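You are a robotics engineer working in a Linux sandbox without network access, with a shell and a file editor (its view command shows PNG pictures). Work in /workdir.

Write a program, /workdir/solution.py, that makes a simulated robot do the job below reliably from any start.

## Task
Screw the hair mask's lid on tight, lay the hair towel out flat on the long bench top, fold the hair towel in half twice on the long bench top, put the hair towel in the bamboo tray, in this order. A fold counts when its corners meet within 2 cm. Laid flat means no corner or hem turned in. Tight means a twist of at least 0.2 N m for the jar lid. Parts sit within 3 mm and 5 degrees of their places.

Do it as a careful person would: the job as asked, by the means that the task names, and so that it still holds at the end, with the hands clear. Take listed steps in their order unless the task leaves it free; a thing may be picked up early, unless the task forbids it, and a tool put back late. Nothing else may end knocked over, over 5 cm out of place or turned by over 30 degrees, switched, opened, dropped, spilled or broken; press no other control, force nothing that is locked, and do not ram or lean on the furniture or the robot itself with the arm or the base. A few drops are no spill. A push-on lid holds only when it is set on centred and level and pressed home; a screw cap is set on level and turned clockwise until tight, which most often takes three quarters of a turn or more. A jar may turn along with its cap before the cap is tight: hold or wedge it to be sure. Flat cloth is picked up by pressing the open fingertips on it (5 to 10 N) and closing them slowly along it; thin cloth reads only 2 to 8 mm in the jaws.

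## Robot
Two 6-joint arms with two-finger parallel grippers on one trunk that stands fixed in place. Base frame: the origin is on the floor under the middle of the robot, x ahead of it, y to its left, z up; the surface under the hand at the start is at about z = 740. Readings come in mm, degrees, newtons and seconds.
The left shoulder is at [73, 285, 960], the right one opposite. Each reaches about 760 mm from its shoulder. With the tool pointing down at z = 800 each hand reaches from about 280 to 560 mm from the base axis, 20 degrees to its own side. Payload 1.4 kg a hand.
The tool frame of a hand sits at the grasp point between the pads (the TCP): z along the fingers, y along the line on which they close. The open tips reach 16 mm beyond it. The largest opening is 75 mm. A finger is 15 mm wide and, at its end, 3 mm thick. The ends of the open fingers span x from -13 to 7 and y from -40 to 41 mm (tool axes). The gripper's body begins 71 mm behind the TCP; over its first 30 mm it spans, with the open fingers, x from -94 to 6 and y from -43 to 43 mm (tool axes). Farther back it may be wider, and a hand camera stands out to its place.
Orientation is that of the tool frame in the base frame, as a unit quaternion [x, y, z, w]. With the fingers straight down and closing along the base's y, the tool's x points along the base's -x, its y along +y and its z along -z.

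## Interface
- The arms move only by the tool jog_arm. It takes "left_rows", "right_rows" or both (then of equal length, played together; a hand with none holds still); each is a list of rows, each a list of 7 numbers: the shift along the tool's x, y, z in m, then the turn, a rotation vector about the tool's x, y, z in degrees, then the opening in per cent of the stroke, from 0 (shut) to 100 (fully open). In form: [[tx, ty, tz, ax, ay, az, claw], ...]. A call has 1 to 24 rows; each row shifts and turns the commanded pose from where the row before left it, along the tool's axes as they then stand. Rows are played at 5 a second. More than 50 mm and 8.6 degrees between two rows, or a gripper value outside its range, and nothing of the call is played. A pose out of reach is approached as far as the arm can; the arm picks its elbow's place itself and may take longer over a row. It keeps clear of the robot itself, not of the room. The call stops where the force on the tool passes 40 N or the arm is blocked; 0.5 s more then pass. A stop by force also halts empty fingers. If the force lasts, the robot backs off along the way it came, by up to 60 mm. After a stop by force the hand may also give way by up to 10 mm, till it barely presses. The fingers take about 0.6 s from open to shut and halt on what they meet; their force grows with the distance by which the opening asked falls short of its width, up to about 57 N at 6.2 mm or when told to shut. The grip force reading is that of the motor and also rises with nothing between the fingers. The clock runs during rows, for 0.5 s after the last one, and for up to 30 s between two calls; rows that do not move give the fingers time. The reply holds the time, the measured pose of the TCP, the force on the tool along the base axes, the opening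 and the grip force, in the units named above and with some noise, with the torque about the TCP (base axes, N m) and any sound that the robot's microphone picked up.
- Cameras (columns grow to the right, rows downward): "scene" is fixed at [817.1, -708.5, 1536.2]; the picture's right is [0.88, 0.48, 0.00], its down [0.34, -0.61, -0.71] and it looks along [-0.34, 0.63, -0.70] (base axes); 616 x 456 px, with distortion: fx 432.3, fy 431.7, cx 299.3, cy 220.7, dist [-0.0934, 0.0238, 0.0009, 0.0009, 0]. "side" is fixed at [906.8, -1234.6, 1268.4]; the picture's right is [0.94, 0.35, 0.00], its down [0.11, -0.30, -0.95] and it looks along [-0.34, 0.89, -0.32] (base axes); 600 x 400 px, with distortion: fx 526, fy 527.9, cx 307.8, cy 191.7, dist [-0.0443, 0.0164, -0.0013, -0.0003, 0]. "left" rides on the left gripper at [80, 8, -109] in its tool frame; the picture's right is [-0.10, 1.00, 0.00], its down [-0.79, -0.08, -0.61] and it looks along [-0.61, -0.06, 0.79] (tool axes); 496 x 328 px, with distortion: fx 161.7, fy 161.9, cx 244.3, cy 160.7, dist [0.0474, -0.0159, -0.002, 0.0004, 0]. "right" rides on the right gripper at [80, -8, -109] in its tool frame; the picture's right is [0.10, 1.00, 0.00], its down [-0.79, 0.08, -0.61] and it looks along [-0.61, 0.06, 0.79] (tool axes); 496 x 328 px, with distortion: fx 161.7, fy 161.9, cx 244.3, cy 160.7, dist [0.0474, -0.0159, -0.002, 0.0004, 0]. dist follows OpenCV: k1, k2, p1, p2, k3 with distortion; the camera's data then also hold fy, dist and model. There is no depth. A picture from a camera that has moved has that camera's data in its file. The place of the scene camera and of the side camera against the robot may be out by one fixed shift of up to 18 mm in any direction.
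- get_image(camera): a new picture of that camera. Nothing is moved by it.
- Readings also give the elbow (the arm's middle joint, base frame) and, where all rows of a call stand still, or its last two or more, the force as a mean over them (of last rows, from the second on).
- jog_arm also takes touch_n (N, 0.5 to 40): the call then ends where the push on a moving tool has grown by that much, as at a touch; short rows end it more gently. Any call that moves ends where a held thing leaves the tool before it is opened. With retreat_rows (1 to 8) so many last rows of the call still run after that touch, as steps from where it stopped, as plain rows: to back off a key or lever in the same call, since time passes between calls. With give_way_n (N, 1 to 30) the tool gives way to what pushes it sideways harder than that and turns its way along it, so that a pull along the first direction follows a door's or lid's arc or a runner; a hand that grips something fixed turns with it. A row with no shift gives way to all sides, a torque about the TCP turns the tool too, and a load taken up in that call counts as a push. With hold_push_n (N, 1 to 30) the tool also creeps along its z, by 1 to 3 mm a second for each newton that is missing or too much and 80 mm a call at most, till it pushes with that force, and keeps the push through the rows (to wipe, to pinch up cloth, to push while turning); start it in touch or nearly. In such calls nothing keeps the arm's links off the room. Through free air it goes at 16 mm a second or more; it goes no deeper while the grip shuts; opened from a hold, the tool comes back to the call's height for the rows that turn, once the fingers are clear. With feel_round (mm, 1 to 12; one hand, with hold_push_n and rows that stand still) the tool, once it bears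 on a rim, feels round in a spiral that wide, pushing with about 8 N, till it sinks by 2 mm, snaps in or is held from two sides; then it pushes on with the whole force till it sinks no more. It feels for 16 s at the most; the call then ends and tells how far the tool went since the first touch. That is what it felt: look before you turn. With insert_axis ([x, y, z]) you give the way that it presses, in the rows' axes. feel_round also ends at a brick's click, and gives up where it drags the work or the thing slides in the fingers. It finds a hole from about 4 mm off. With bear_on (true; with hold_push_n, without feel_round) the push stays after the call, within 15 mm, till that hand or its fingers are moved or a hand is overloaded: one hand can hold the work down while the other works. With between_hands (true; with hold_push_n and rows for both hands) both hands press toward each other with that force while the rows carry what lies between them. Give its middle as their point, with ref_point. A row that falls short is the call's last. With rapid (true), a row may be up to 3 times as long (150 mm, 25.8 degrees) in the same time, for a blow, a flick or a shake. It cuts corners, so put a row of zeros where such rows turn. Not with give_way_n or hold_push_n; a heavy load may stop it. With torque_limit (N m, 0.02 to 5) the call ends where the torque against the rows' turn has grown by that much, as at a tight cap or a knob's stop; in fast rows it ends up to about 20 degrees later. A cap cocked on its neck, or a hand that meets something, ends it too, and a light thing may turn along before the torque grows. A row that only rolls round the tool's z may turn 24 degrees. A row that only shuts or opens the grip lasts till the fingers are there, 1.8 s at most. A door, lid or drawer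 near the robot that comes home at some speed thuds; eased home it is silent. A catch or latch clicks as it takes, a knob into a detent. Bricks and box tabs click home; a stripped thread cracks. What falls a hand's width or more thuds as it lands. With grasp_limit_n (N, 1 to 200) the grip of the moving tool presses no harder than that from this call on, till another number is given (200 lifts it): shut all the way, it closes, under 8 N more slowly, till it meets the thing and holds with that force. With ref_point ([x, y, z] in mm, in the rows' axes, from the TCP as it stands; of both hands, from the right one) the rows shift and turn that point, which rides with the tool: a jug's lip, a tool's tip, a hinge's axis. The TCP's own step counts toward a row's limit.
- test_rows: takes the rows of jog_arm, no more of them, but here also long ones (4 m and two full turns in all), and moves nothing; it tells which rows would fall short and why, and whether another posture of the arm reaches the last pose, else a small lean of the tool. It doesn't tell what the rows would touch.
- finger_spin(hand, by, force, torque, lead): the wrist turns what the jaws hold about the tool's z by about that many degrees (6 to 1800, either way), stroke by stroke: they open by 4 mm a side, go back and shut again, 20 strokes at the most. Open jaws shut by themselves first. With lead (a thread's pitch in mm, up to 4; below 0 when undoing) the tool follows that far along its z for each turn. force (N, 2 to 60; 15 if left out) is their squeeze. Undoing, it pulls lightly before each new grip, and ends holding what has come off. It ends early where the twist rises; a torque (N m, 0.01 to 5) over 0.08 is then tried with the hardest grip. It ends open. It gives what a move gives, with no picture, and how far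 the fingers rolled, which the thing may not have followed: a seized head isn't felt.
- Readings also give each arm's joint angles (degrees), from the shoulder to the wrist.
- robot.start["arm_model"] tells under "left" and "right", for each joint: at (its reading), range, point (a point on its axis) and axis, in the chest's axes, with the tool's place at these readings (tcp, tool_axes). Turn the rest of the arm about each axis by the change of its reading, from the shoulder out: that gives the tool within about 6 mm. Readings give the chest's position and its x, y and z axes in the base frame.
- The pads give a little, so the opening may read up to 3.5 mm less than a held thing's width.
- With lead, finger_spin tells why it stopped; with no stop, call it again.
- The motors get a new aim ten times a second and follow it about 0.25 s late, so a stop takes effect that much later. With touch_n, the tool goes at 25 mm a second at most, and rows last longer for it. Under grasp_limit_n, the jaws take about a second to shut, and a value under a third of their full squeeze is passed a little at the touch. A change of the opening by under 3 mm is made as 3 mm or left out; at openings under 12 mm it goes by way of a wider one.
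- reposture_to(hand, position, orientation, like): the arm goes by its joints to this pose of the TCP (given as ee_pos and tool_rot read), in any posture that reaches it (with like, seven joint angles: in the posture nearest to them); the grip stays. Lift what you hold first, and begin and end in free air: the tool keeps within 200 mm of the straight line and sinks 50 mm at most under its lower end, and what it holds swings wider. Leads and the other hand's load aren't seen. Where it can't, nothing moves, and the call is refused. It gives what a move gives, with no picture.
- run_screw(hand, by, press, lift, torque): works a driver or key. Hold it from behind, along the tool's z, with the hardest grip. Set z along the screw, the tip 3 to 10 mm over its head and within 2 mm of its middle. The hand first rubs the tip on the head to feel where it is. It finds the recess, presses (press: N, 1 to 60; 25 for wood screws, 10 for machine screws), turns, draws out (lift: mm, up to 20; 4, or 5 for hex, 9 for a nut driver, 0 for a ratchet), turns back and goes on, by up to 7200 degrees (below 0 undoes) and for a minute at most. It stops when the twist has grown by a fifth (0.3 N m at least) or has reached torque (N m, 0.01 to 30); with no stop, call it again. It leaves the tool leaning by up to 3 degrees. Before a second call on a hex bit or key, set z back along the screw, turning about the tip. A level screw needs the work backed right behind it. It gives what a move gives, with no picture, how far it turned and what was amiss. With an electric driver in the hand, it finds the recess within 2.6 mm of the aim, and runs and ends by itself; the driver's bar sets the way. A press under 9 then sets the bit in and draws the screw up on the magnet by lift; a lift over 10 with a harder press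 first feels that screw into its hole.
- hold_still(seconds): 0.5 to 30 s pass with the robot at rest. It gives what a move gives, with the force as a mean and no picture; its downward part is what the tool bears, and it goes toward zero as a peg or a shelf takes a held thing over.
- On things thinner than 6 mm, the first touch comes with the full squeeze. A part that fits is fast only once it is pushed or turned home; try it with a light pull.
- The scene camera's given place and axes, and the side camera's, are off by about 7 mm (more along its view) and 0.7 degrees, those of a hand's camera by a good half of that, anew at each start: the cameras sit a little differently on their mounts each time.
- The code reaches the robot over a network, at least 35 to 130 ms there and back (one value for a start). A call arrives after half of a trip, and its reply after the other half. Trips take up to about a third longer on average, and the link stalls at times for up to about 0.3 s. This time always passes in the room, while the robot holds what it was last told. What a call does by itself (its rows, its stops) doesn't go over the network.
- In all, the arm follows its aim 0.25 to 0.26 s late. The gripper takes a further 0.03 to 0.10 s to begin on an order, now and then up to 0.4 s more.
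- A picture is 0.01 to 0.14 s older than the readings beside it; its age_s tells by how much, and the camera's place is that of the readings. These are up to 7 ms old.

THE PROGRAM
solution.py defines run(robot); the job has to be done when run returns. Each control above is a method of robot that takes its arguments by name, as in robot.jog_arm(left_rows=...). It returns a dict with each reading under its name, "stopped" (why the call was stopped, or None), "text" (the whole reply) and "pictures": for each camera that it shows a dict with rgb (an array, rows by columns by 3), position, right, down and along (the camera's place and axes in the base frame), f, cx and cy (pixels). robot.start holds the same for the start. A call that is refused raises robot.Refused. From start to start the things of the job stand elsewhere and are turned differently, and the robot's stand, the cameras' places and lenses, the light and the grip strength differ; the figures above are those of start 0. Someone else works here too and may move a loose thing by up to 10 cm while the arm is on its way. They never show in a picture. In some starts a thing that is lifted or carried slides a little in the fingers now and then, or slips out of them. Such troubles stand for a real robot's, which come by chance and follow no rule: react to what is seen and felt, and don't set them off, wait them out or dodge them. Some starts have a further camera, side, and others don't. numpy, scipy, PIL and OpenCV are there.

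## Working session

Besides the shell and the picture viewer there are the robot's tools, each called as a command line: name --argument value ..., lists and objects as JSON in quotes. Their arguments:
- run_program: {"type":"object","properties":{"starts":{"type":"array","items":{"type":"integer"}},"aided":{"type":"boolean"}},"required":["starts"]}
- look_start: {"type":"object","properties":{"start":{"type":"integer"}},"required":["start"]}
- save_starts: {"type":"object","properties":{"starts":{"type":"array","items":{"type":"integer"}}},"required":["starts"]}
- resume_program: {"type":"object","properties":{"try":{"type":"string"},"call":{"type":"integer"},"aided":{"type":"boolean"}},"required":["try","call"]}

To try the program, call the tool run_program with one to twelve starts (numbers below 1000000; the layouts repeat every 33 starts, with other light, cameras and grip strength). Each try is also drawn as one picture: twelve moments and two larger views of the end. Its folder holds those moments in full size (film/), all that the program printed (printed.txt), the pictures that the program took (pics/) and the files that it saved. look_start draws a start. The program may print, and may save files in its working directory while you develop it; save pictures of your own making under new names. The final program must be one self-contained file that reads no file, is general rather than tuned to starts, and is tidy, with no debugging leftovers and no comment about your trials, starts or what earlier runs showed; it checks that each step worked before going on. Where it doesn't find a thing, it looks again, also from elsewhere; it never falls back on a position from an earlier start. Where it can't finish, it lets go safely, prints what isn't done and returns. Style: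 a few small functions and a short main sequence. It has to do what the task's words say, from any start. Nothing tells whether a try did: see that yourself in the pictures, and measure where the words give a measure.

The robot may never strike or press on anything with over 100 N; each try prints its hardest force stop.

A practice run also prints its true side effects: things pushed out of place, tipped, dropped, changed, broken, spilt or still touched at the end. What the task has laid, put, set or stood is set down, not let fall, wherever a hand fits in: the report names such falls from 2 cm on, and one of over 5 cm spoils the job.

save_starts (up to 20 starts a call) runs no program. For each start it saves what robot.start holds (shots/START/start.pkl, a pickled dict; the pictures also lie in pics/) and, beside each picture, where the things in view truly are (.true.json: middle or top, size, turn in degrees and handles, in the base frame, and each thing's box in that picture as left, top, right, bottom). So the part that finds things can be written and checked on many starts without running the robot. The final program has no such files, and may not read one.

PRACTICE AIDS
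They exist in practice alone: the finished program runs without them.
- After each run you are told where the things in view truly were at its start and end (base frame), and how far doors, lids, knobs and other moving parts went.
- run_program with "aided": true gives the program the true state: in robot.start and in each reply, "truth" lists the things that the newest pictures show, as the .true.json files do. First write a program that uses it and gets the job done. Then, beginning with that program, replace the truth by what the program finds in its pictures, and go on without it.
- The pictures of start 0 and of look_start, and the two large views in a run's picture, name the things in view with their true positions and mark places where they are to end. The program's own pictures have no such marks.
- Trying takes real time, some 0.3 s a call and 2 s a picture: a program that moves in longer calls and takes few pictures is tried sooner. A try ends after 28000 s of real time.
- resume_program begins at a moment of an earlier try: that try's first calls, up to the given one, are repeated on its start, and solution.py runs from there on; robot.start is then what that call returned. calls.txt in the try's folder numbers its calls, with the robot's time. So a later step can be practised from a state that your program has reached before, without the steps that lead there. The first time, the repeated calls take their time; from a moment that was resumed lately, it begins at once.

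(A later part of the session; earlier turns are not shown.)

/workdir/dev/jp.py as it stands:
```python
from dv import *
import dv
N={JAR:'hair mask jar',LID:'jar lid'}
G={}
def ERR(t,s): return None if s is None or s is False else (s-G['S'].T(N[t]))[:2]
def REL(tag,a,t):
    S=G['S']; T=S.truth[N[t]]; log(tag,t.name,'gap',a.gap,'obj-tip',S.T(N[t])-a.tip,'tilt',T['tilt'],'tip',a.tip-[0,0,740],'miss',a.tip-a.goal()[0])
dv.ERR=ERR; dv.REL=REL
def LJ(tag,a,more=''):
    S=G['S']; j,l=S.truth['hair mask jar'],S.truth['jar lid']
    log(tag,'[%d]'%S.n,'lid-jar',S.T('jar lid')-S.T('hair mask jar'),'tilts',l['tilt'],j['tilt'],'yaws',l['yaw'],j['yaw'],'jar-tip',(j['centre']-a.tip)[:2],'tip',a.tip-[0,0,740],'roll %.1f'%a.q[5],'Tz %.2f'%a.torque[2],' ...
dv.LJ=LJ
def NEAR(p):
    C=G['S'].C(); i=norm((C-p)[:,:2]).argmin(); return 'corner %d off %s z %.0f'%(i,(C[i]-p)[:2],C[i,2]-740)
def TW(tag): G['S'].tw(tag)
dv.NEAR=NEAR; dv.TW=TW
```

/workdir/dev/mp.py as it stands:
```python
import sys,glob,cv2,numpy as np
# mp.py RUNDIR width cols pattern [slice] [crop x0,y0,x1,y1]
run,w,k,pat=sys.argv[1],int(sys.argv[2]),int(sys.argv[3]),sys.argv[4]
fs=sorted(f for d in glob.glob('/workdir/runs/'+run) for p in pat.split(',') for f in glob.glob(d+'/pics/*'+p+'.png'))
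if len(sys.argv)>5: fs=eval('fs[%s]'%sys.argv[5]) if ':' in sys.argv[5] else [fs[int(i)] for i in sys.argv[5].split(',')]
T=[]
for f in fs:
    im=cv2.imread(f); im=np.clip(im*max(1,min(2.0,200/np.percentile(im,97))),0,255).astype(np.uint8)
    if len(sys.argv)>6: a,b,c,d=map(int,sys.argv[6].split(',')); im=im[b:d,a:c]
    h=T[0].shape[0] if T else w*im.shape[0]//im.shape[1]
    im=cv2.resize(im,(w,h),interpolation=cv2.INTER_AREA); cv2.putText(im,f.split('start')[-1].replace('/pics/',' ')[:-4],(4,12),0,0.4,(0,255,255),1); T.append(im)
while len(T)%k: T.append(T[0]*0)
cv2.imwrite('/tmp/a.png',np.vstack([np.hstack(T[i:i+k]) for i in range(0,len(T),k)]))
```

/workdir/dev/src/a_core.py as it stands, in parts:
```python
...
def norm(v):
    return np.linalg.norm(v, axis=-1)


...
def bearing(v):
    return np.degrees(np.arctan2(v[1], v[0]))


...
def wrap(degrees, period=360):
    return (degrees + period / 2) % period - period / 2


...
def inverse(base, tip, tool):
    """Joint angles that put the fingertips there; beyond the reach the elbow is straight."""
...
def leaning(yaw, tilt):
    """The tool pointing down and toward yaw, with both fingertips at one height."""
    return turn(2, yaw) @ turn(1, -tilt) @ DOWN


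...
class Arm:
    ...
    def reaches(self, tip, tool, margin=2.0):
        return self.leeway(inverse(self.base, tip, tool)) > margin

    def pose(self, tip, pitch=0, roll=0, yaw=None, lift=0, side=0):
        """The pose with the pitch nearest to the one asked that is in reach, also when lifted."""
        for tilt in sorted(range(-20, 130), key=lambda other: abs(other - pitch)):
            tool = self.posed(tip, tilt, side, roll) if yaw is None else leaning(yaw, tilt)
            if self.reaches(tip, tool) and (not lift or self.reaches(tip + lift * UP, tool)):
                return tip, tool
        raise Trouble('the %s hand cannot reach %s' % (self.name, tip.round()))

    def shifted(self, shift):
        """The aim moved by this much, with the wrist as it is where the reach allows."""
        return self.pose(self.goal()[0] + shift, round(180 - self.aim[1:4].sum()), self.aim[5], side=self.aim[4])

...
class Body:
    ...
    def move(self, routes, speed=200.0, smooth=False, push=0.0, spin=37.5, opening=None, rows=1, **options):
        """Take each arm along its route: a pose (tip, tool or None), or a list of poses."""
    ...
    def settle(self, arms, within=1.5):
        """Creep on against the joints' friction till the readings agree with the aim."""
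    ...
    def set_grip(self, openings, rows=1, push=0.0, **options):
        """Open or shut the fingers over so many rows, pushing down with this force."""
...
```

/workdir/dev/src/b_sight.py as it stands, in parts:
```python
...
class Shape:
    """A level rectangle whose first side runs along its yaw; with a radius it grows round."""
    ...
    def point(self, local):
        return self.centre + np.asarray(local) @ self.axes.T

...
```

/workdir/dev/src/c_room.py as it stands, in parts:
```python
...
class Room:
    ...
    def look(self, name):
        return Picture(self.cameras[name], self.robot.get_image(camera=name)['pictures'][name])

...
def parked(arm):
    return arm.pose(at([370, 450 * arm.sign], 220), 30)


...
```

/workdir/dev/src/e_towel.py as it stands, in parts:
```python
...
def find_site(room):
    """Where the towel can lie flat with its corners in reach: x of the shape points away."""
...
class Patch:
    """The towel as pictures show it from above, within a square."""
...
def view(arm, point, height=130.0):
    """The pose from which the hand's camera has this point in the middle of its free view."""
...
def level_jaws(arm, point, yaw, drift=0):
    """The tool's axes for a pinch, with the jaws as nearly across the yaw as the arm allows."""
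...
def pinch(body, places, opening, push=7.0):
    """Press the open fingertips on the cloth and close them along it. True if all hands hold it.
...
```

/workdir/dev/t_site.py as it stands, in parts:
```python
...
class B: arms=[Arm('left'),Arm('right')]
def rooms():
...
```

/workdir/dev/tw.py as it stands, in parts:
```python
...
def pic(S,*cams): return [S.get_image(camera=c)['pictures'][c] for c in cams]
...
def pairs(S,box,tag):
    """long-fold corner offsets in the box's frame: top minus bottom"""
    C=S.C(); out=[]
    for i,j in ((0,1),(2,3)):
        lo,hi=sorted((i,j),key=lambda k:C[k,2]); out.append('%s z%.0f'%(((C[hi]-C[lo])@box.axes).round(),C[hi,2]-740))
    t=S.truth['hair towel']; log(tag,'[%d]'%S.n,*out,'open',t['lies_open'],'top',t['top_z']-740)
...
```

```bash
cd /workdir; export OMP_NUM_THREADS=1 OPENBLAS_NUM_THREADS=1; cat > dev/t_mid.py <<'E'
import sys; sys.path.insert(0,'/workdir/dev')
from t_site import *
def need(arm,p,yaw):
    for tilt in sorted(range(-30,46),key=abs):
        tool=leaning(yaw,tilt)
        if all(arm.reaches(at(p,h),tool) for h in (0,45)): return tilt,round(inverse(arm.base,at(p,0),tool)[5])
    return None
for s,r in rooms():
    S=find_site(r)
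    print(s,S.centre[:2],S.yaw,[(a.name[0],round(norm((S.point([0,195*a.sign])-a.base)[:2])),[need(a,S.point([0,195*a.sign]),S.yaw+d) for d in (-90,90)]) for a in B.arms])
E
python dev/t_mid.py
```

```text
0 [492. -77.] 20 [('l', 414, [(0, -39), None]), ('r', 500, [(0, -70), (0, 101)])]
1 [492. -98.] 20 [('l', 424, [(0, -36), None]), ('r', 499, [(0, -68), (0, 103)])]
2 [548. -14.] 15 [('l', 455, [(0, -55), (-10, 113)]), ('r', 547, [None, None])]
3 [ 499. -203.] 25 [('l', 483, [(0, -21), None]), ('r', 527, [(10, -55), None])]
4 [ 471. -217.] 25 [('l', 473, [(0, -18), None]), ('r', 502, [(1, -51), None])]
5 [513. -63.] 20 [('l', 426, [(0, -41), None]), ('r', 522, [(6, -74), (0, 100)])]
6 [ 478. -147.] 30 [('l', 424, [(0, -17), None]), ('r', 516, [(5, -56), (-18, 113)])]
7 [ 506. -147.] 30 [('l', 446, [(0, -20), None]), ('r', 544, [(17, -58), (-21, 113)])]
8 [ 464. -126.] 15 [('l', 426, [(0, -38), None]), ('r', 455, [(0, -68), (0, 102)])]
9 [ 520. -189.] 20 [('l', 498, [(2, -30), None]), ('r', 532, [(12, -61), (-3, 113)])]
10 [408. 315.] -5 [('l', 421, [(-21, -113), (0, 51)]), ('r', 535, [None, (12, 32)])]
11 [ 506. -105.] 25 [('l', 429, [(0, -30), None]), ('r', 529, [(11, -66), (0, 109)])]
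12 [ 527. -147.] 20 [('l', 479, [(0, -34), None]), ('r', 535, [(14, -67), (0, 109)])]
13 [ 534. -133.] 15 [('l', 489, [(0, -42), None]), ('r', 525, [(9, -71), (0, 103)])]
15 [499. -98.] 20 [('l', 430, [(0, -37), None]), ('r', 506, [(0, -68), (0, 103)])]
16 [ 492. -119.] 25 [('l', 425, [(0, -28), None]), ('r', 514, [(3, -62), (0, 110)])]
17 [ 436. -210.] 10 [('l', 467, [(0, -34), None]), ('r', 422, [(0, -61), (0, 109)])]
18 [ 422. -266.] 10 [('l', 498, [(2, -29), None]), ('r', 426, [(0, -54), (-11, 113)])]
19 [506. -98.] 25 [('l', 426, [(0, -31), None]), ('r', 529, [(11, -67), (0, 108)])]
21 [506. -70.] 25 [('l', 412, [(0, -34), None]), ('r', 531, [(13, -70), (0, 105)])]
22 [ 457. -238.] 20 [('l', 485, [(0, -21), None]), ('r', 479, [(0, -52), None])]
23 [499. -70.] 20 [('l', 417, [(0, -40), None]), ('r', 508, [(0, -71), (0, 100)])]
24 [ 492. -147.] 25 [('l', 442, [(0, -25), None]), ('r', 515, [(4, -60), (-2, 113)])]
25 [ 471. -161.] 20 [('l', 442, [(0, -29), None]), ('r', 480, [(0, -60), (0, 111)])]
27 [ 443. -196.] 10 [('l', 463, [(0, -36), None]), ('r', 426, [(0, -63), (0, 107)])]
28 [ 499. -105.] 15 [('l', 445, [(0, -42), None]), ('r', 490, [(0, -71), (0, 99)])]
29 [ 471. -147.] 20 [('l', 434, [(0, -30), None]), ('r', 479, [(0, -62), (0, 109)])]
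30 [ 485. -189.] 30 [('l', 458, [(0, -14), None]), ('r', 526, [(9, -52), None])]
32 [ 492. -112.] 20 [('l', 431, [(0, -35), None]), ('r', 499, [(0, -66), (0, 105)])]
```

```bash
cd /workdir; cat >> dev/tw.py <<'E'
def tsheet(S,yaw=15):
    """true frame of a flat towel"""
    C=S.C(); u=(C[0]+C[1]-C[2]-C[3]); u=u*np.sign(u[1]); return Shape(C.mean(0),bearing(u)-90,(WIDTH,LENGTH))
def way(b,box,half,yaw,*stops):
    return {a:[a.pose(at(box.point([x,half*a.sign]),h),0,yaw=yaw) for x,h in stops] for a in b.arms}
def loc(S,box,tag):
    L=np.c_[(S.C()-box.centre)@box.axes,S.C()[:,2]-740]; log(tag,'[%d]'%S.n,' '.join('(%d,%d,%d)'%tuple(c.round()) for c in L),'top',S.truth['hair towel']['top_z']-740,'tips',*[np.r_[(a.tip-box.centre)@box.axes,a.tip[2]-740,a.gap].round() for a in G['b'].arms])
E
cat > solution.py <<'E'
import sys; sys.path.insert(0,'/workdir/dev')
from tw import *
@guard
def run(S,room,b):
    G['b']=b; box=tsheet(S); yaw=box.yaw-90; loc(S,box,'start')
    b.move(way(b,box,198,yaw,(0,120)))
    pic(S,'left','right')
    pinch(b,{a:(box.point([0,198*a.sign]),yaw,np.zeros(3)) for a in b.arms},JAWS); pic(S,'left','right'); loc(S,box,'pinched')
    b.move(way(b,box,200,yaw,(0,50),(-20,160)),smooth=True,speed=120); pic(S,'left','right','scene'); loc(S,box,'up')
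    b.move(way(b,box,200,yaw,(0,125),(-50,85),(-110,30),(-135,14)),smooth=True,speed=100); b.settle(b.arms); pic(S,'left','right'); loc(S,box,'over')
    b.set_grip({a:30 for a in b.arms},4); b.move({a:a.shifted(60*UP) for a in b.arms},speed=100); pic(S,'left','right'); loc(S,box,'open')
    b.move({a:view(a,box.point([-60,170*a.sign]),140) for a in b.arms}); pic(S,'left','right'); pairs(S,box,'end')
E
```

```text
(no output)
```

resume_program --try "runs/029_start13" --call 82 --aided true

```text
start 13: the program ran to its end; ended at 168 s after 35 calls; force stops 0; side effects: none; picture: runs/032_start13/film.png
truly, at the start (base frame, mm): hair mask jar middle [363.0, -487.0, 768.0], turned 156.0 degrees; jar lid middle [368.0, -353.0, 753.0], turned -7.0 degrees; hair towel middle [632.0, -355.0, 760.0], its own corners [[559.0, -262.0, 743.0], [686.0, -261.0, 743.0], [757.0, -326.0, 752.0], [597.0, -461.0, 750.0]], 28% lying open; long bench top top [635.0, 135.0, 740.0], turned -90.0 degrees; towel basket top [472.0, 290.0, 745.0], turned -104.0 degrees; jar board middle [343.0, -277.0, 744.0], turned -111.0 degrees; bamboo tray middle [472.0, 290.0, 755.0], turned -104.0 degrees
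truly, at the end (base frame, mm): hair mask jar middle [363.0, -487.0, 768.0], turned 156.0 degrees; jar lid middle [368.0, -354.0, 753.0], turned -7.0 degrees; hair towel middle [476.0, -150.0, 747.0], its own corners [[487.0, 76.0, 743.0], [492.0, 73.0, 746.0], [584.0, -348.0, 744.0], [554.0, -356.0, 743.0]], 51% lying open; long bench top top [635.0, 135.0, 740.0], turned -90.0 degrees; towel basket top [472.0, 290.0, 745.0], turned -104.0 degrees; jar board middle [343.0, -277.0, 744.0], turned -111.0 degrees; bamboo tray middle [472.0, 290.0, 755.0], turned -104.0 degrees
```

```bash
cd /workdir; cat runs/032_start13/log.txt | cut -c1-220; python dev/mp.py 032_start13 496 4 left,right 2:14
```

```text
start [4] (-131,219,3) (131,214,3) (126,-216,8) (-126,-217,3) top 11.0 tips [-99. 180. 167.  44.] [ -90. -168.  172.   44.]
pinch [('left', 3.5, 1), ('right', 5.7, 20)]
pinched [17] (-115,217,3) (118,215,3) (108,-222,3) (-97,-217,3) top 18.0 tips [ -3. 199.  -1.   4.] [  -4. -197.    7.    6.]
up [21] (-8,206,38) (1,200,42) (-10,-227,43) (-32,-222,52) top 171.0 tips [ -4. 188. 155.   3.] [ -22. -198.  159.    4.]
over [28] (-14,210,3) (-9,205,6) (-24,-226,4) (-56,-226,3) top 34.0 tips [-135.  199.   15.    3.] [-135. -200.   15.    4.]
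open [32] (-14,210,3) (-9,205,6) (-22,-225,4) (-53,-226,3) top 33.0 tips [-137.  201.   70.   30.] [-137. -201.   76.   30.]
end [35] [ 4. -4.] z6 [31.  0.] z4 open 0.51 top 33.0
```

View /tmp/a.png

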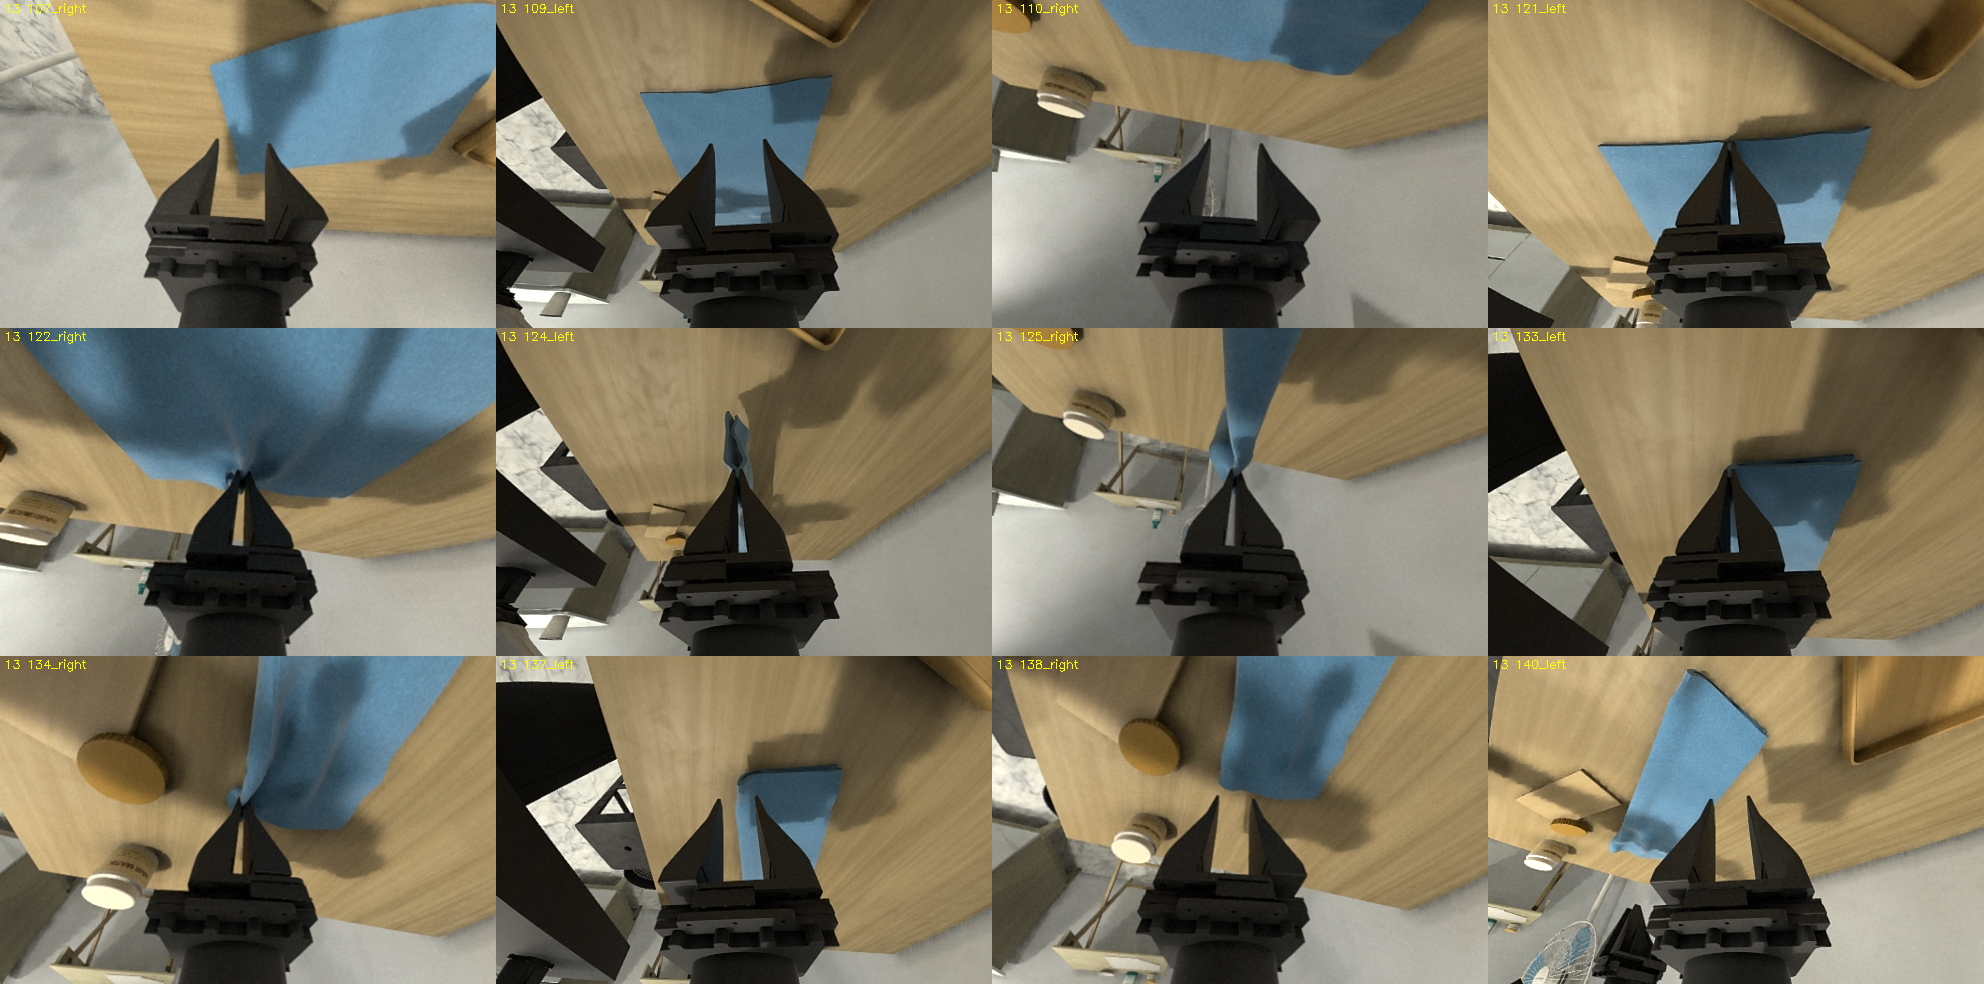

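```bash
cd /workdir; python dev/mp.py 032_start13 600 3 122_right,125_right,134_right,121_left,124_left,133_left : 150,60,390,220
```

```text
(no output)
```

View /tmp/a.png

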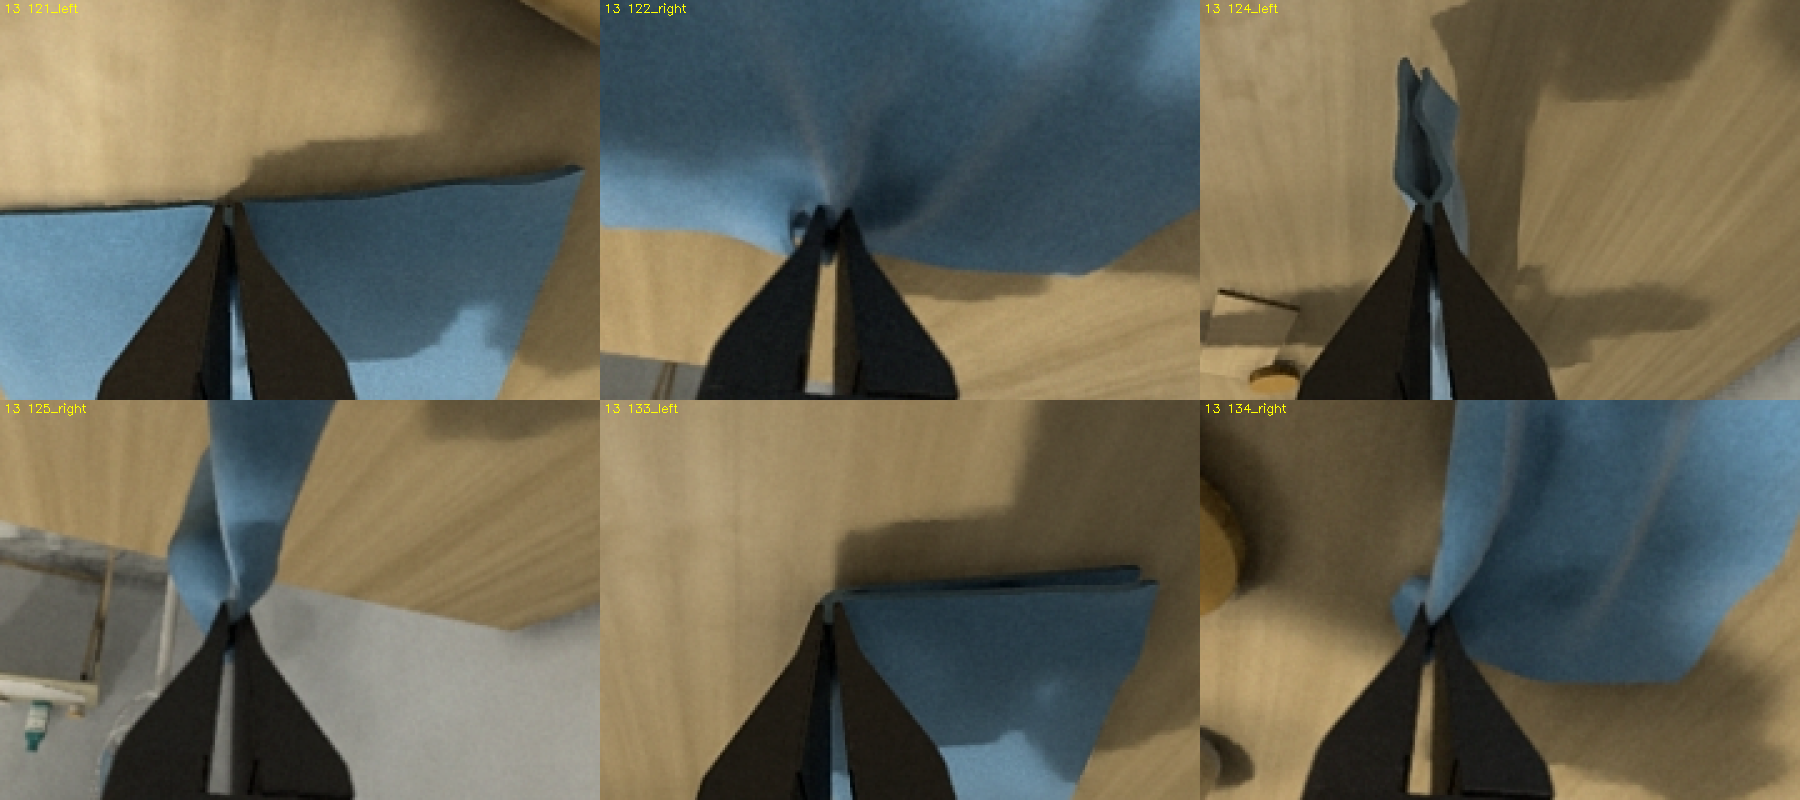

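```bash
cd /workdir; cat > solution.py <<'E'
import sys; sys.path.insert(0,'/workdir/dev')
from tw import *
@guard
def run(S,room,b):
    G['b']=b; box=tsheet(S); yaw=box.yaw-90; loc(S,box,'start')
    b.move(way(b,box,204,yaw,(0,120)))
    pinch(b,{a:(box.point([6,204*a.sign]),yaw,np.zeros(3)) for a in b.arms},38); loc(S,box,'pinched')
    b.move(way(b,box,206,yaw,(0,50),(20,160)),smooth=True,speed=120); pic(S,'left','right'); loc(S,box,'up')
    b.move(way(b,box,206,yaw,(40,125),(-10,85),(-70,30),(-90,16),(-135,10)),smooth=True,speed=100); b.settle(b.arms); pic(S,'left','right'); loc(S,box,'over')
    b.set_grip({a:30 for a in b.arms},4); b.move({a:a.shifted(60*UP) for a in b.arms},speed=100); pic(S,'left','right'); loc(S,box,'open')
    a=b.right
    b.move({b.left:parked(b.left),a:a.pose(at(box.point([-75,0]),120),0,yaw=box.yaw)}); pic(S,'right')
    pinch(b,{a:(box.point([-80,0]),box.yaw,np.zeros(3))},44); pic(S,'right'); loc(S,box,'pinched2')
    def route(*st): return {a:[a.pose(at(box.point([-80,y]),h),0,yaw=box.yaw) for y,h in st]}
    b.move(route((0,80),(-110,250)),smooth=True,speed=120); pic(S,'right','scene'); loc(S,box,'up')
    b.move(route((-130,215),(-70,170),(60,35),(80,20),(120,14)),smooth=True,speed=100); b.settle([a]); pic(S,'right'); loc(S,box,'over')
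    b.set_grip({a:36},4); b.move({a:a.shifted(100*UP)},speed=100); pic(S,'right'); loc(S,box,'open')
    b.move({a:view(a,box.point([-80,0]),140)}); pic(S,'right','scene'); loc(S,box,'end')
E
```

```text
(no output)
```

resume_program --try "runs/029_start13" --call 82 --aided true

```text
start 13: the program ran to its end; ended at 149 s after 13 calls; force stops 0; side effects: hair towel is still touched; picture: runs/033_start13/film.png
truly, at the start (base frame, mm): hair mask jar middle [363.0, -487.0, 768.0], turned 156.0 degrees; jar lid middle [368.0, -353.0, 753.0], turned -7.0 degrees; hair towel middle [632.0, -355.0, 760.0], its own corners [[559.0, -262.0, 743.0], [686.0, -261.0, 743.0], [757.0, -326.0, 752.0], [597.0, -461.0, 750.0]], 28% lying open; long bench top top [635.0, 135.0, 740.0], turned -90.0 degrees; towel basket top [472.0, 290.0, 745.0], turned -104.0 degrees; jar board middle [343.0, -277.0, 744.0], turned -111.0 degrees; bamboo tray middle [472.0, 290.0, 755.0], turned -104.0 degrees
truly, at the end (base frame, mm): hair mask jar middle [363.0, -487.0, 768.0], turned 156.0 degrees; jar lid middle [368.0, -354.0, 753.0], turned -7.0 degrees; hair towel middle [549.0, -124.0, 743.0], its own corners [[383.0, 62.0, 743.0], [604.0, 112.0, 743.0], [713.0, -309.0, 743.0], [494.0, -360.0, 743.0]], 93% lying open; long bench top top [635.0, 135.0, 740.0], turned -90.0 degrees; towel basket top [472.0, 290.0, 745.0], turned -104.0 degrees; bamboo tray middle [472.0, 290.0, 755.0], turned -104.0 degrees; jar board middle [343.0, -277.0, 744.0], turned -111.0 degrees
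```

```bash
cd /workdir; cat runs/033_start13/log.txt | cut -c1-220; python dev/mp.py 033_start13 496 4 left,right,scene 4:
```

```text
start [4] (-131,219,3) (131,214,3) (126,-216,8) (-126,-217,3) top 11.0 tips [-99. 180. 167.  44.] [ -90. -168.  172.   44.]
pinch [('left', 4.7, 1), ('right', 4.6, 28)]
pinched [13] (-118,221,3) (109,216,3) (112,-219,3) (-113,-215,3) top 19.0 tips [  4. 203.  -1.   5.] [   2. -202.    8.    5.]
ERROR File "solution.py", line 8, in run File "/workdir/dev/tw.py", line 68, in way File "/workdir/dev/src/a_core.py", line 170, in pose dv.Trouble: the right hand cannot reach [ 620. -319.  900.]Traceback (most recent call last):
  File "/workdir/dev/mp.py", line 13, in <module>
    cv2.imwrite('/tmp/a.png',np.vstack([np.hstack(T[i:i+k]) for i in range(0,len(T),k)]))
                             ~~~~~~~~~^^^^^^^^^^^^^^^^^^^^^^^^^^^^^^^^^^^^^^^^^^^^^^^^^^
    return _nx.concatenate(arrs, 0, dtype=dtype, casting=casting)
           ~~~~~~~~~~~~~~~^^^^^^^^^^^^^^^^^^^^^^^^^^^^^^^^^^^^^^^
ValueError: need at least one array to concatenate
```

View /tmp/a.png

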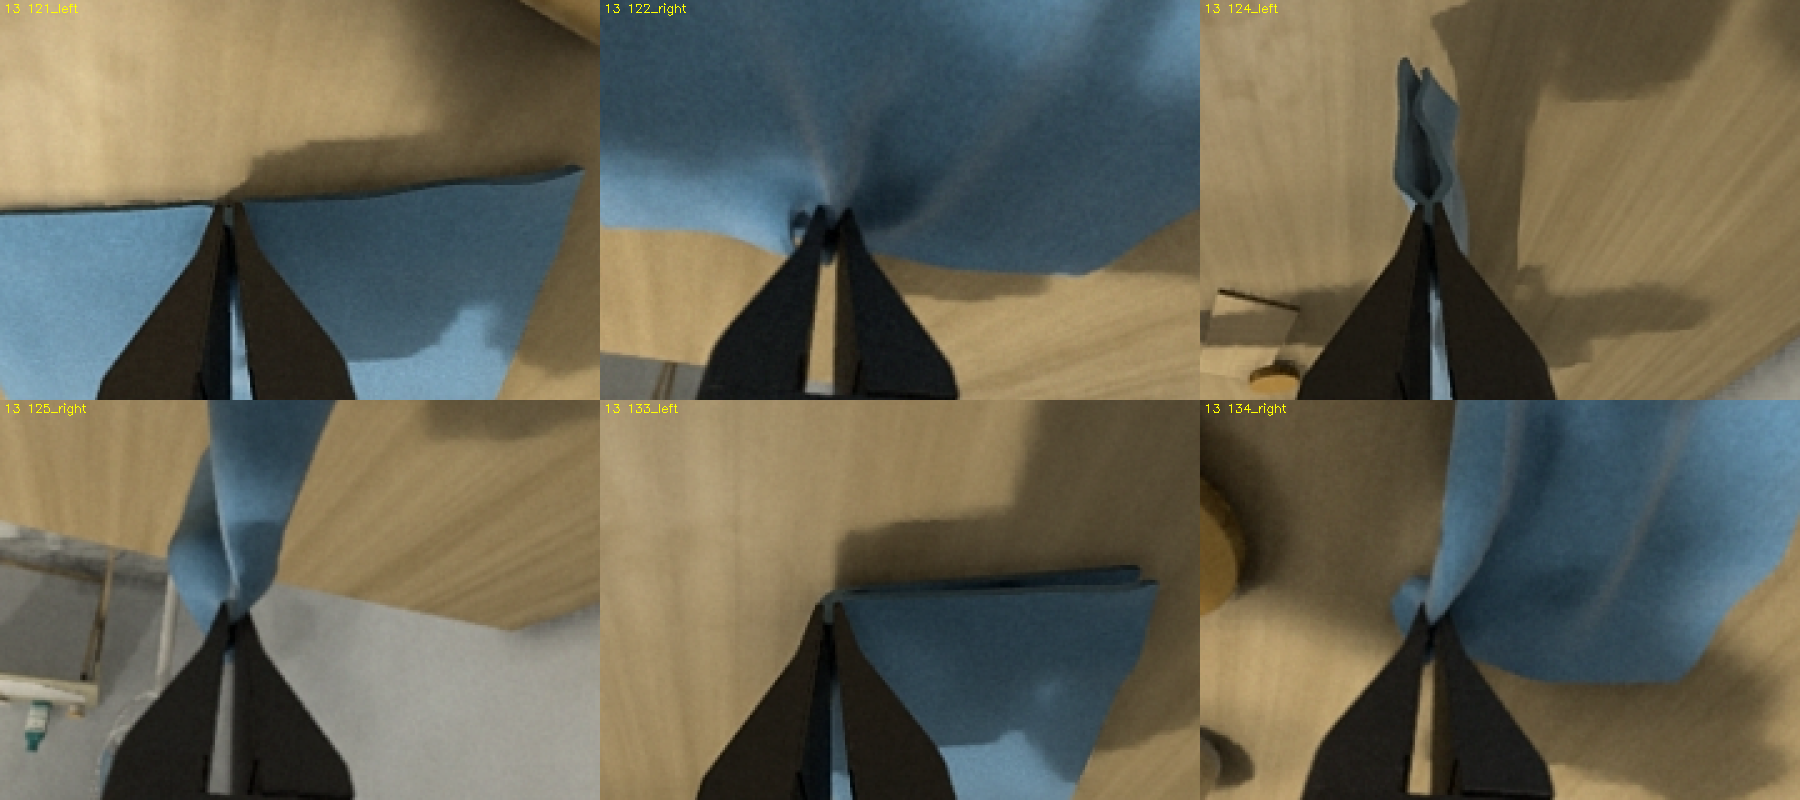

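```bash
cd /workdir; cat >> dev/tw.py <<'E'
def rolled(a,p,yaw,pitch=0): return a.pose(p,pitch,np.clip(wrap(yaw-bearing(p-a.base)),-100,100))
def way(b,box,half,yaw,*stops):
    return {a:[rolled(a,at(box.point([x,half*a.sign]),h),yaw) for x,h in stops] for a in b.arms}
E
sed -i 's/a.pose(at(box.point(\[-80,y\]),h),0,yaw=box.yaw)/rolled(a,at(box.point([-80,y]),h),box.yaw)/' solution.py; grep -n route solution.py
```

```text
14:    def route(*st): return {a:[rolled(a,at(box.point([-80,y]),h),box.yaw) for y,h in st]}
15:    b.move(route((0,80),(-110,250)),smooth=True,speed=120); pic(S,'right','scene'); loc(S,box,'up')
16:    b.move(route((-130,215),(-70,170),(60,35),(80,20),(120,14)),smooth=True,speed=100); b.settle([a]); pic(S,'right'); loc(S,box,'over')
```

resume_program --try "runs/029_start13" --call 82 --aided true

```text
start 13: the program ran to its end; ended at 205 s after 52 calls; force stops 0; side effects: none; picture: runs/034_start13/film.png
truly, at the start (base frame, mm): hair mask jar middle [363.0, -487.0, 768.0], turned 156.0 degrees; jar lid middle [368.0, -353.0, 753.0], turned -7.0 degrees; hair towel middle [632.0, -355.0, 760.0], its own corners [[559.0, -262.0, 743.0], [686.0, -261.0, 743.0], [757.0, -326.0, 752.0], [597.0, -461.0, 750.0]], 28% lying open; long bench top top [635.0, 135.0, 740.0], turned -90.0 degrees; towel basket top [472.0, 290.0, 745.0], turned -104.0 degrees; jar board middle [343.0, -277.0, 744.0], turned -111.0 degrees; bamboo tray middle [472.0, 290.0, 755.0], turned -104.0 degrees
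truly, at the end (base frame, mm): hair mask jar middle [363.0, -487.0, 768.0], turned 156.0 degrees; jar lid middle [368.0, -354.0, 753.0], turned -7.0 degrees; hair towel middle [464.0, -147.0, 755.0], its own corners [[486.0, -171.0, 743.0], [550.0, -191.0, 743.0], [557.0, -208.0, 746.0], [429.0, -290.0, 745.0]], 29% lying open; long bench top top [635.0, 135.0, 740.0], turned -90.0 degrees; towel basket top [472.0, 290.0, 745.0], turned -104.0 degrees; jar board middle [343.0, -277.0, 744.0], turned -111.0 degrees; bamboo tray middle [472.0, 290.0, 755.0], turned -104.0 degrees
```

```bash
cd /workdir; cat runs/034_start13/log.txt | cut -c1-220; python dev/mp.py 034_start13 496 4 left,right,scene 3:
```

```text
start [4] (-131,219,3) (131,214,3) (126,-216,8) (-126,-217,3) top 11.0 tips [-99. 180. 167.  44.] [ -90. -168.  172.   44.]
pinch [('left', 4.4, 1), ('right', 4.3, 28)]
pinched [13] (-115,221,3) (108,215,3) (113,-220,3) (-112,-215,3) top 18.0 tips [  6. 203.  -1.   4.] [   2. -201.    8.    4.]
up [16] (38,202,21) (46,202,56) (47,-208,51) (29,-219,50) top 180.0 tips [ 40. 186. 156.   4.] [  18. -204.  167.    4.]
over [23] (-3,211,3) (-27,217,6) (-21,-216,4) (-40,-223,4) top 30.0 tips [-132.  205.   11.    4.] [-134. -206.   12.    4.]
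open [27] (-2,211,3) (-26,217,6) (-20,-217,4) (-39,-222,4) top 29.0 tips [-134.  207.   68.   30.] [-138. -207.   72.   30.]
pinch [('right', 5.7, 1)]
pinched2 [36] (-3,205,3) (-27,211,6) (-22,-207,4) (-39,-216,4) top 34.0 tips [-33. 600. 221.  30.] [-81.   1.   6.   6.]
up [39] (-76,-49,3) (-14,-92,52) (11,-134,64) (-87,-140,3) top 271.0 tips [-33. 600. 221.  30.] [ -81. -109.  253.    4.]
over [46] (-74,-29,3) (-18,-65,3) (-17,-82,7) (-157,-131,5) top 43.0 tips [-33. 600. 221.  30.] [-79. 120.  15.   4.]
open [49] (-74,-30,3) (-17,-65,3) (-15,-83,6) (-159,-131,5) top 42.0 tips [-32. 600. 221.  30.] [-82. 123. 118.  36.]
end [52] (-74,-30,3) (-17,-65,3) (-15,-83,6) (-159,-131,5) top 42.0 tips [-32. 600. 221.  30.] [-62.   8. 144.  36.]
```

View /tmp/a.png

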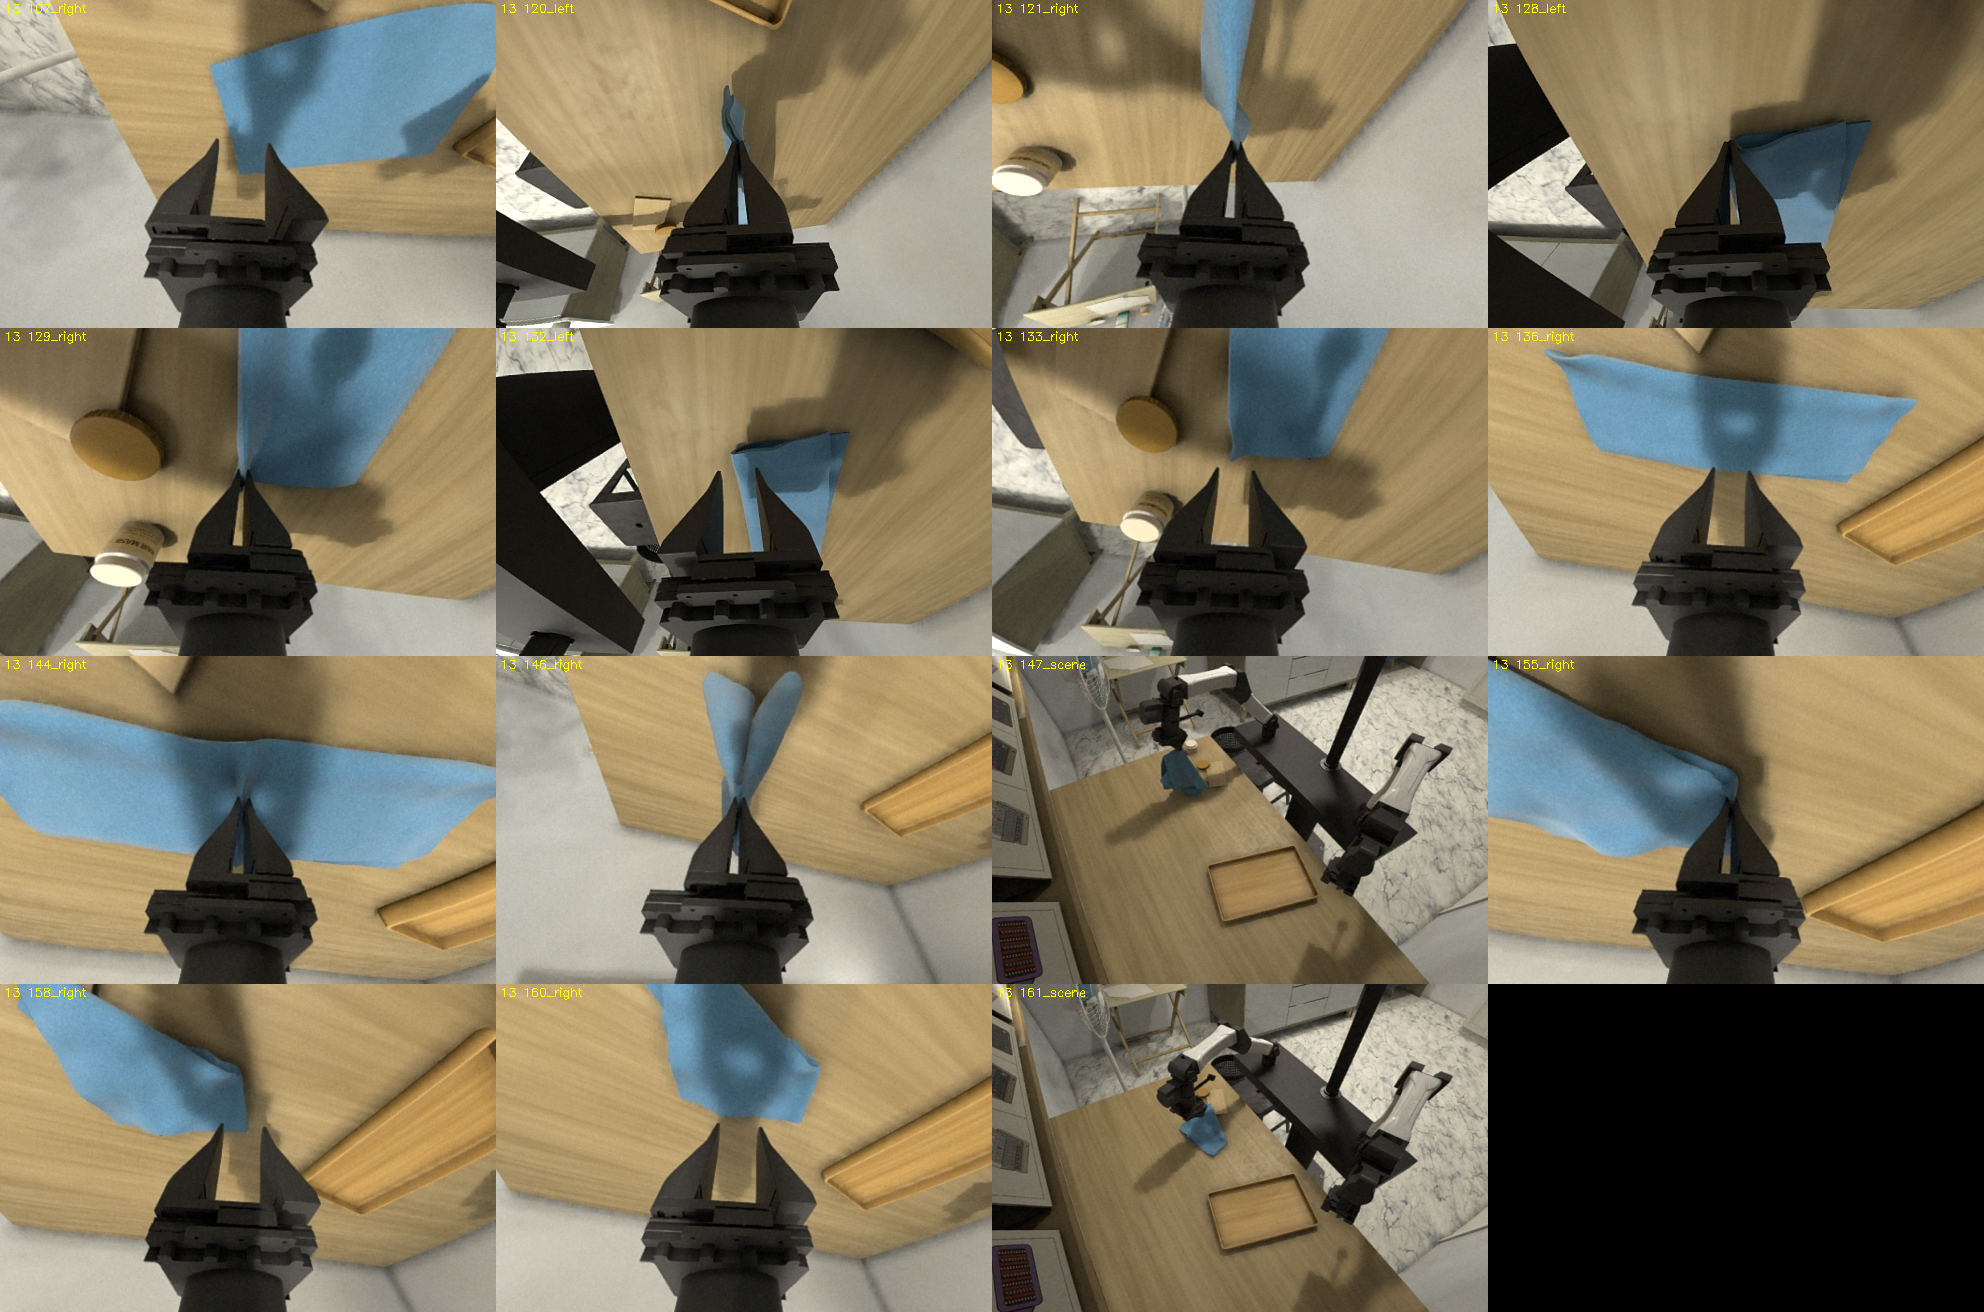

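```bash
cd /workdir; cat >> dev/tw.py <<'E'
def end_corners(room,a,box):
    """the two corners at this hand's end, by its own picture, in the box's frame"""
    p=room.look(a.name); pt=Patch(room,[p],box.point([0,200*a.sign]),200,4)
    L=(pt.points-box.centre)@box.axes*[1,a.sign]; end=np.percentile(L[:,1],99.5); m=L[:,1]>end-40
    lo,hi=np.percentile(L[m,0],[0.3,99.7]); mid=(lo+hi)/2
    side=[L[(abs(L[:,0]-mid-k*50)<15),1].max() for k in(-1,1)]
    C=(G['S'].C()-box.centre)@box.axes; C=C[C[:,1]*a.sign>0]
    log('  end',a.name,'%.0f %.0f mid %.1f u'%(lo,hi,mid),np.round(side),'true',np.sort(C[:,0]).round(),C[:,1].round())
    return mid,np.mean(side)
E
cat > solution.py <<'E'
import sys; sys.path.insert(0,'/workdir/dev')
from tw import *
@guard
def run(S,room,b):
    G['b']=b; box=tsheet(S); yaw=box.yaw-90; loc(S,box,'start')
    for a in b.arms: a.grip=40
    b.move({a:(at(box.point([0,200*a.sign]),60),level_jaws(a,box.point([0,200*a.sign]),yaw)) for a in b.arms})
    E={a:end_corners(room,a,box) for a in b.arms}
    pinch(b,{a:(box.point([E[a][0]+3,(E[a][1]-18)*a.sign]),yaw,np.zeros(3)) for a in b.arms},40); loc(S,box,'pinched'); E={a:end_corners(room,a,box) for a in b.arms}
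    h=(b.left.tip-b.right.tip)@box.axes[:,1]/2
    b.move(way(b,box,h+2,yaw,(0,50),(20,150)),smooth=True,speed=120); pic(S,'left','right'); loc(S,box,'up')
    b.move(way(b,box,h+2,yaw,(40,125),(-10,85),(-70,30),(-90,16),(-135,10)),smooth=True,speed=100); b.settle(b.arms); pic(S,'left','right'); loc(S,box,'over')
    b.set_grip({a:30 for a in b.arms},4); b.move({a:a.shifted(60*UP) for a in b.arms},speed=100); pic(S,'left','right'); loc(S,box,'open')
    a=b.right
    b.move({b.left:parked(b.left),a:a.pose(at(box.point([-75,0]),120),0,yaw=box.yaw)}); pic(S,'right'); loc(S,box,'ready')
E
```

```text
(no output)
```

resume_program --try "runs/029_start13" --call 82 --aided true

```text
start 13: the program ran to its end; ended at 131 s after 4 calls; force stops 0; side effects: none; picture: runs/035_start13/film.png
truly, at the start (base frame, mm): hair mask jar middle [363.0, -487.0, 768.0], turned 156.0 degrees; jar lid middle [368.0, -353.0, 753.0], turned -7.0 degrees; hair towel middle [632.0, -355.0, 760.0], its own corners [[559.0, -262.0, 743.0], [686.0, -261.0, 743.0], [757.0, -326.0, 752.0], [597.0, -461.0, 750.0]], 28% lying open; long bench top top [635.0, 135.0, 740.0], turned -90.0 degrees; towel basket top [472.0, 290.0, 745.0], turned -104.0 degrees; jar board middle [343.0, -277.0, 744.0], turned -111.0 degrees; bamboo tray middle [472.0, 290.0, 755.0], turned -104.0 degrees
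truly, at the end (base frame, mm): hair mask jar middle [363.0, -487.0, 768.0], turned 156.0 degrees; jar lid middle [368.0, -354.0, 753.0], turned -7.0 degrees; hair towel middle [548.0, -126.0, 743.0], its own corners [[371.0, 57.0, 743.0], [626.0, 115.0, 743.0], [726.0, -303.0, 748.0], [481.0, -365.0, 743.0]], 99% lying open; long bench top top [635.0, 135.0, 740.0], turned -90.0 degrees; towel basket top [472.0, 290.0, 745.0], turned -104.0 degrees; jar board middle [343.0, -277.0, 744.0], turned -111.0 degrees; bamboo tray middle [472.0, 290.0, 755.0], turned -104.0 degrees
```

```bash
cd /workdir; cat runs/035_start13/log.txt | cut -c1-220; tail -3 runs/035_start13/calls.txt | cut -c1-200; python dev/mp.py 035_start13 496 4 left,right 4:
```

```text
start [4] (-131,219,3) (131,214,3) (126,-216,8) (-126,-217,3) top 11.0 tips [-99. 180. 167.  44.] [ -90. -168.  172.   44.]
ERROR try: job(*boot(robot)) File "solution.py", line 7, in run File "/workdir/dev/src/a_core.py", line 281, in move dv.Trouble: the left hand cannot reach [502.  70. 800.]
84 131.0 s get_image
85 131.1 s get_image
86 131.2 s get_imageTraceback (most recent call last):
  File "/workdir/dev/mp.py", line 13, in <module>
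    cv2.imwrite('/tmp/a.png',np.vstack([np.hstack(T[i:i+k]) for i in range(0,len(T),k)]))
                             ~~~~~~~~~^^^^^^^^^^^^^^^^^^^^^^^^^^^^^^^^^^^^^^^^^^^^^^^^^^
    return _nx.concatenate(arrs, 0, dtype=dtype, casting=casting)
           ~~~~~~~~~~~~~~~^^^^^^^^^^^^^^^^^^^^^^^^^^^^^^^^^^^^^^^
ValueError: need at least one array to concatenate
```

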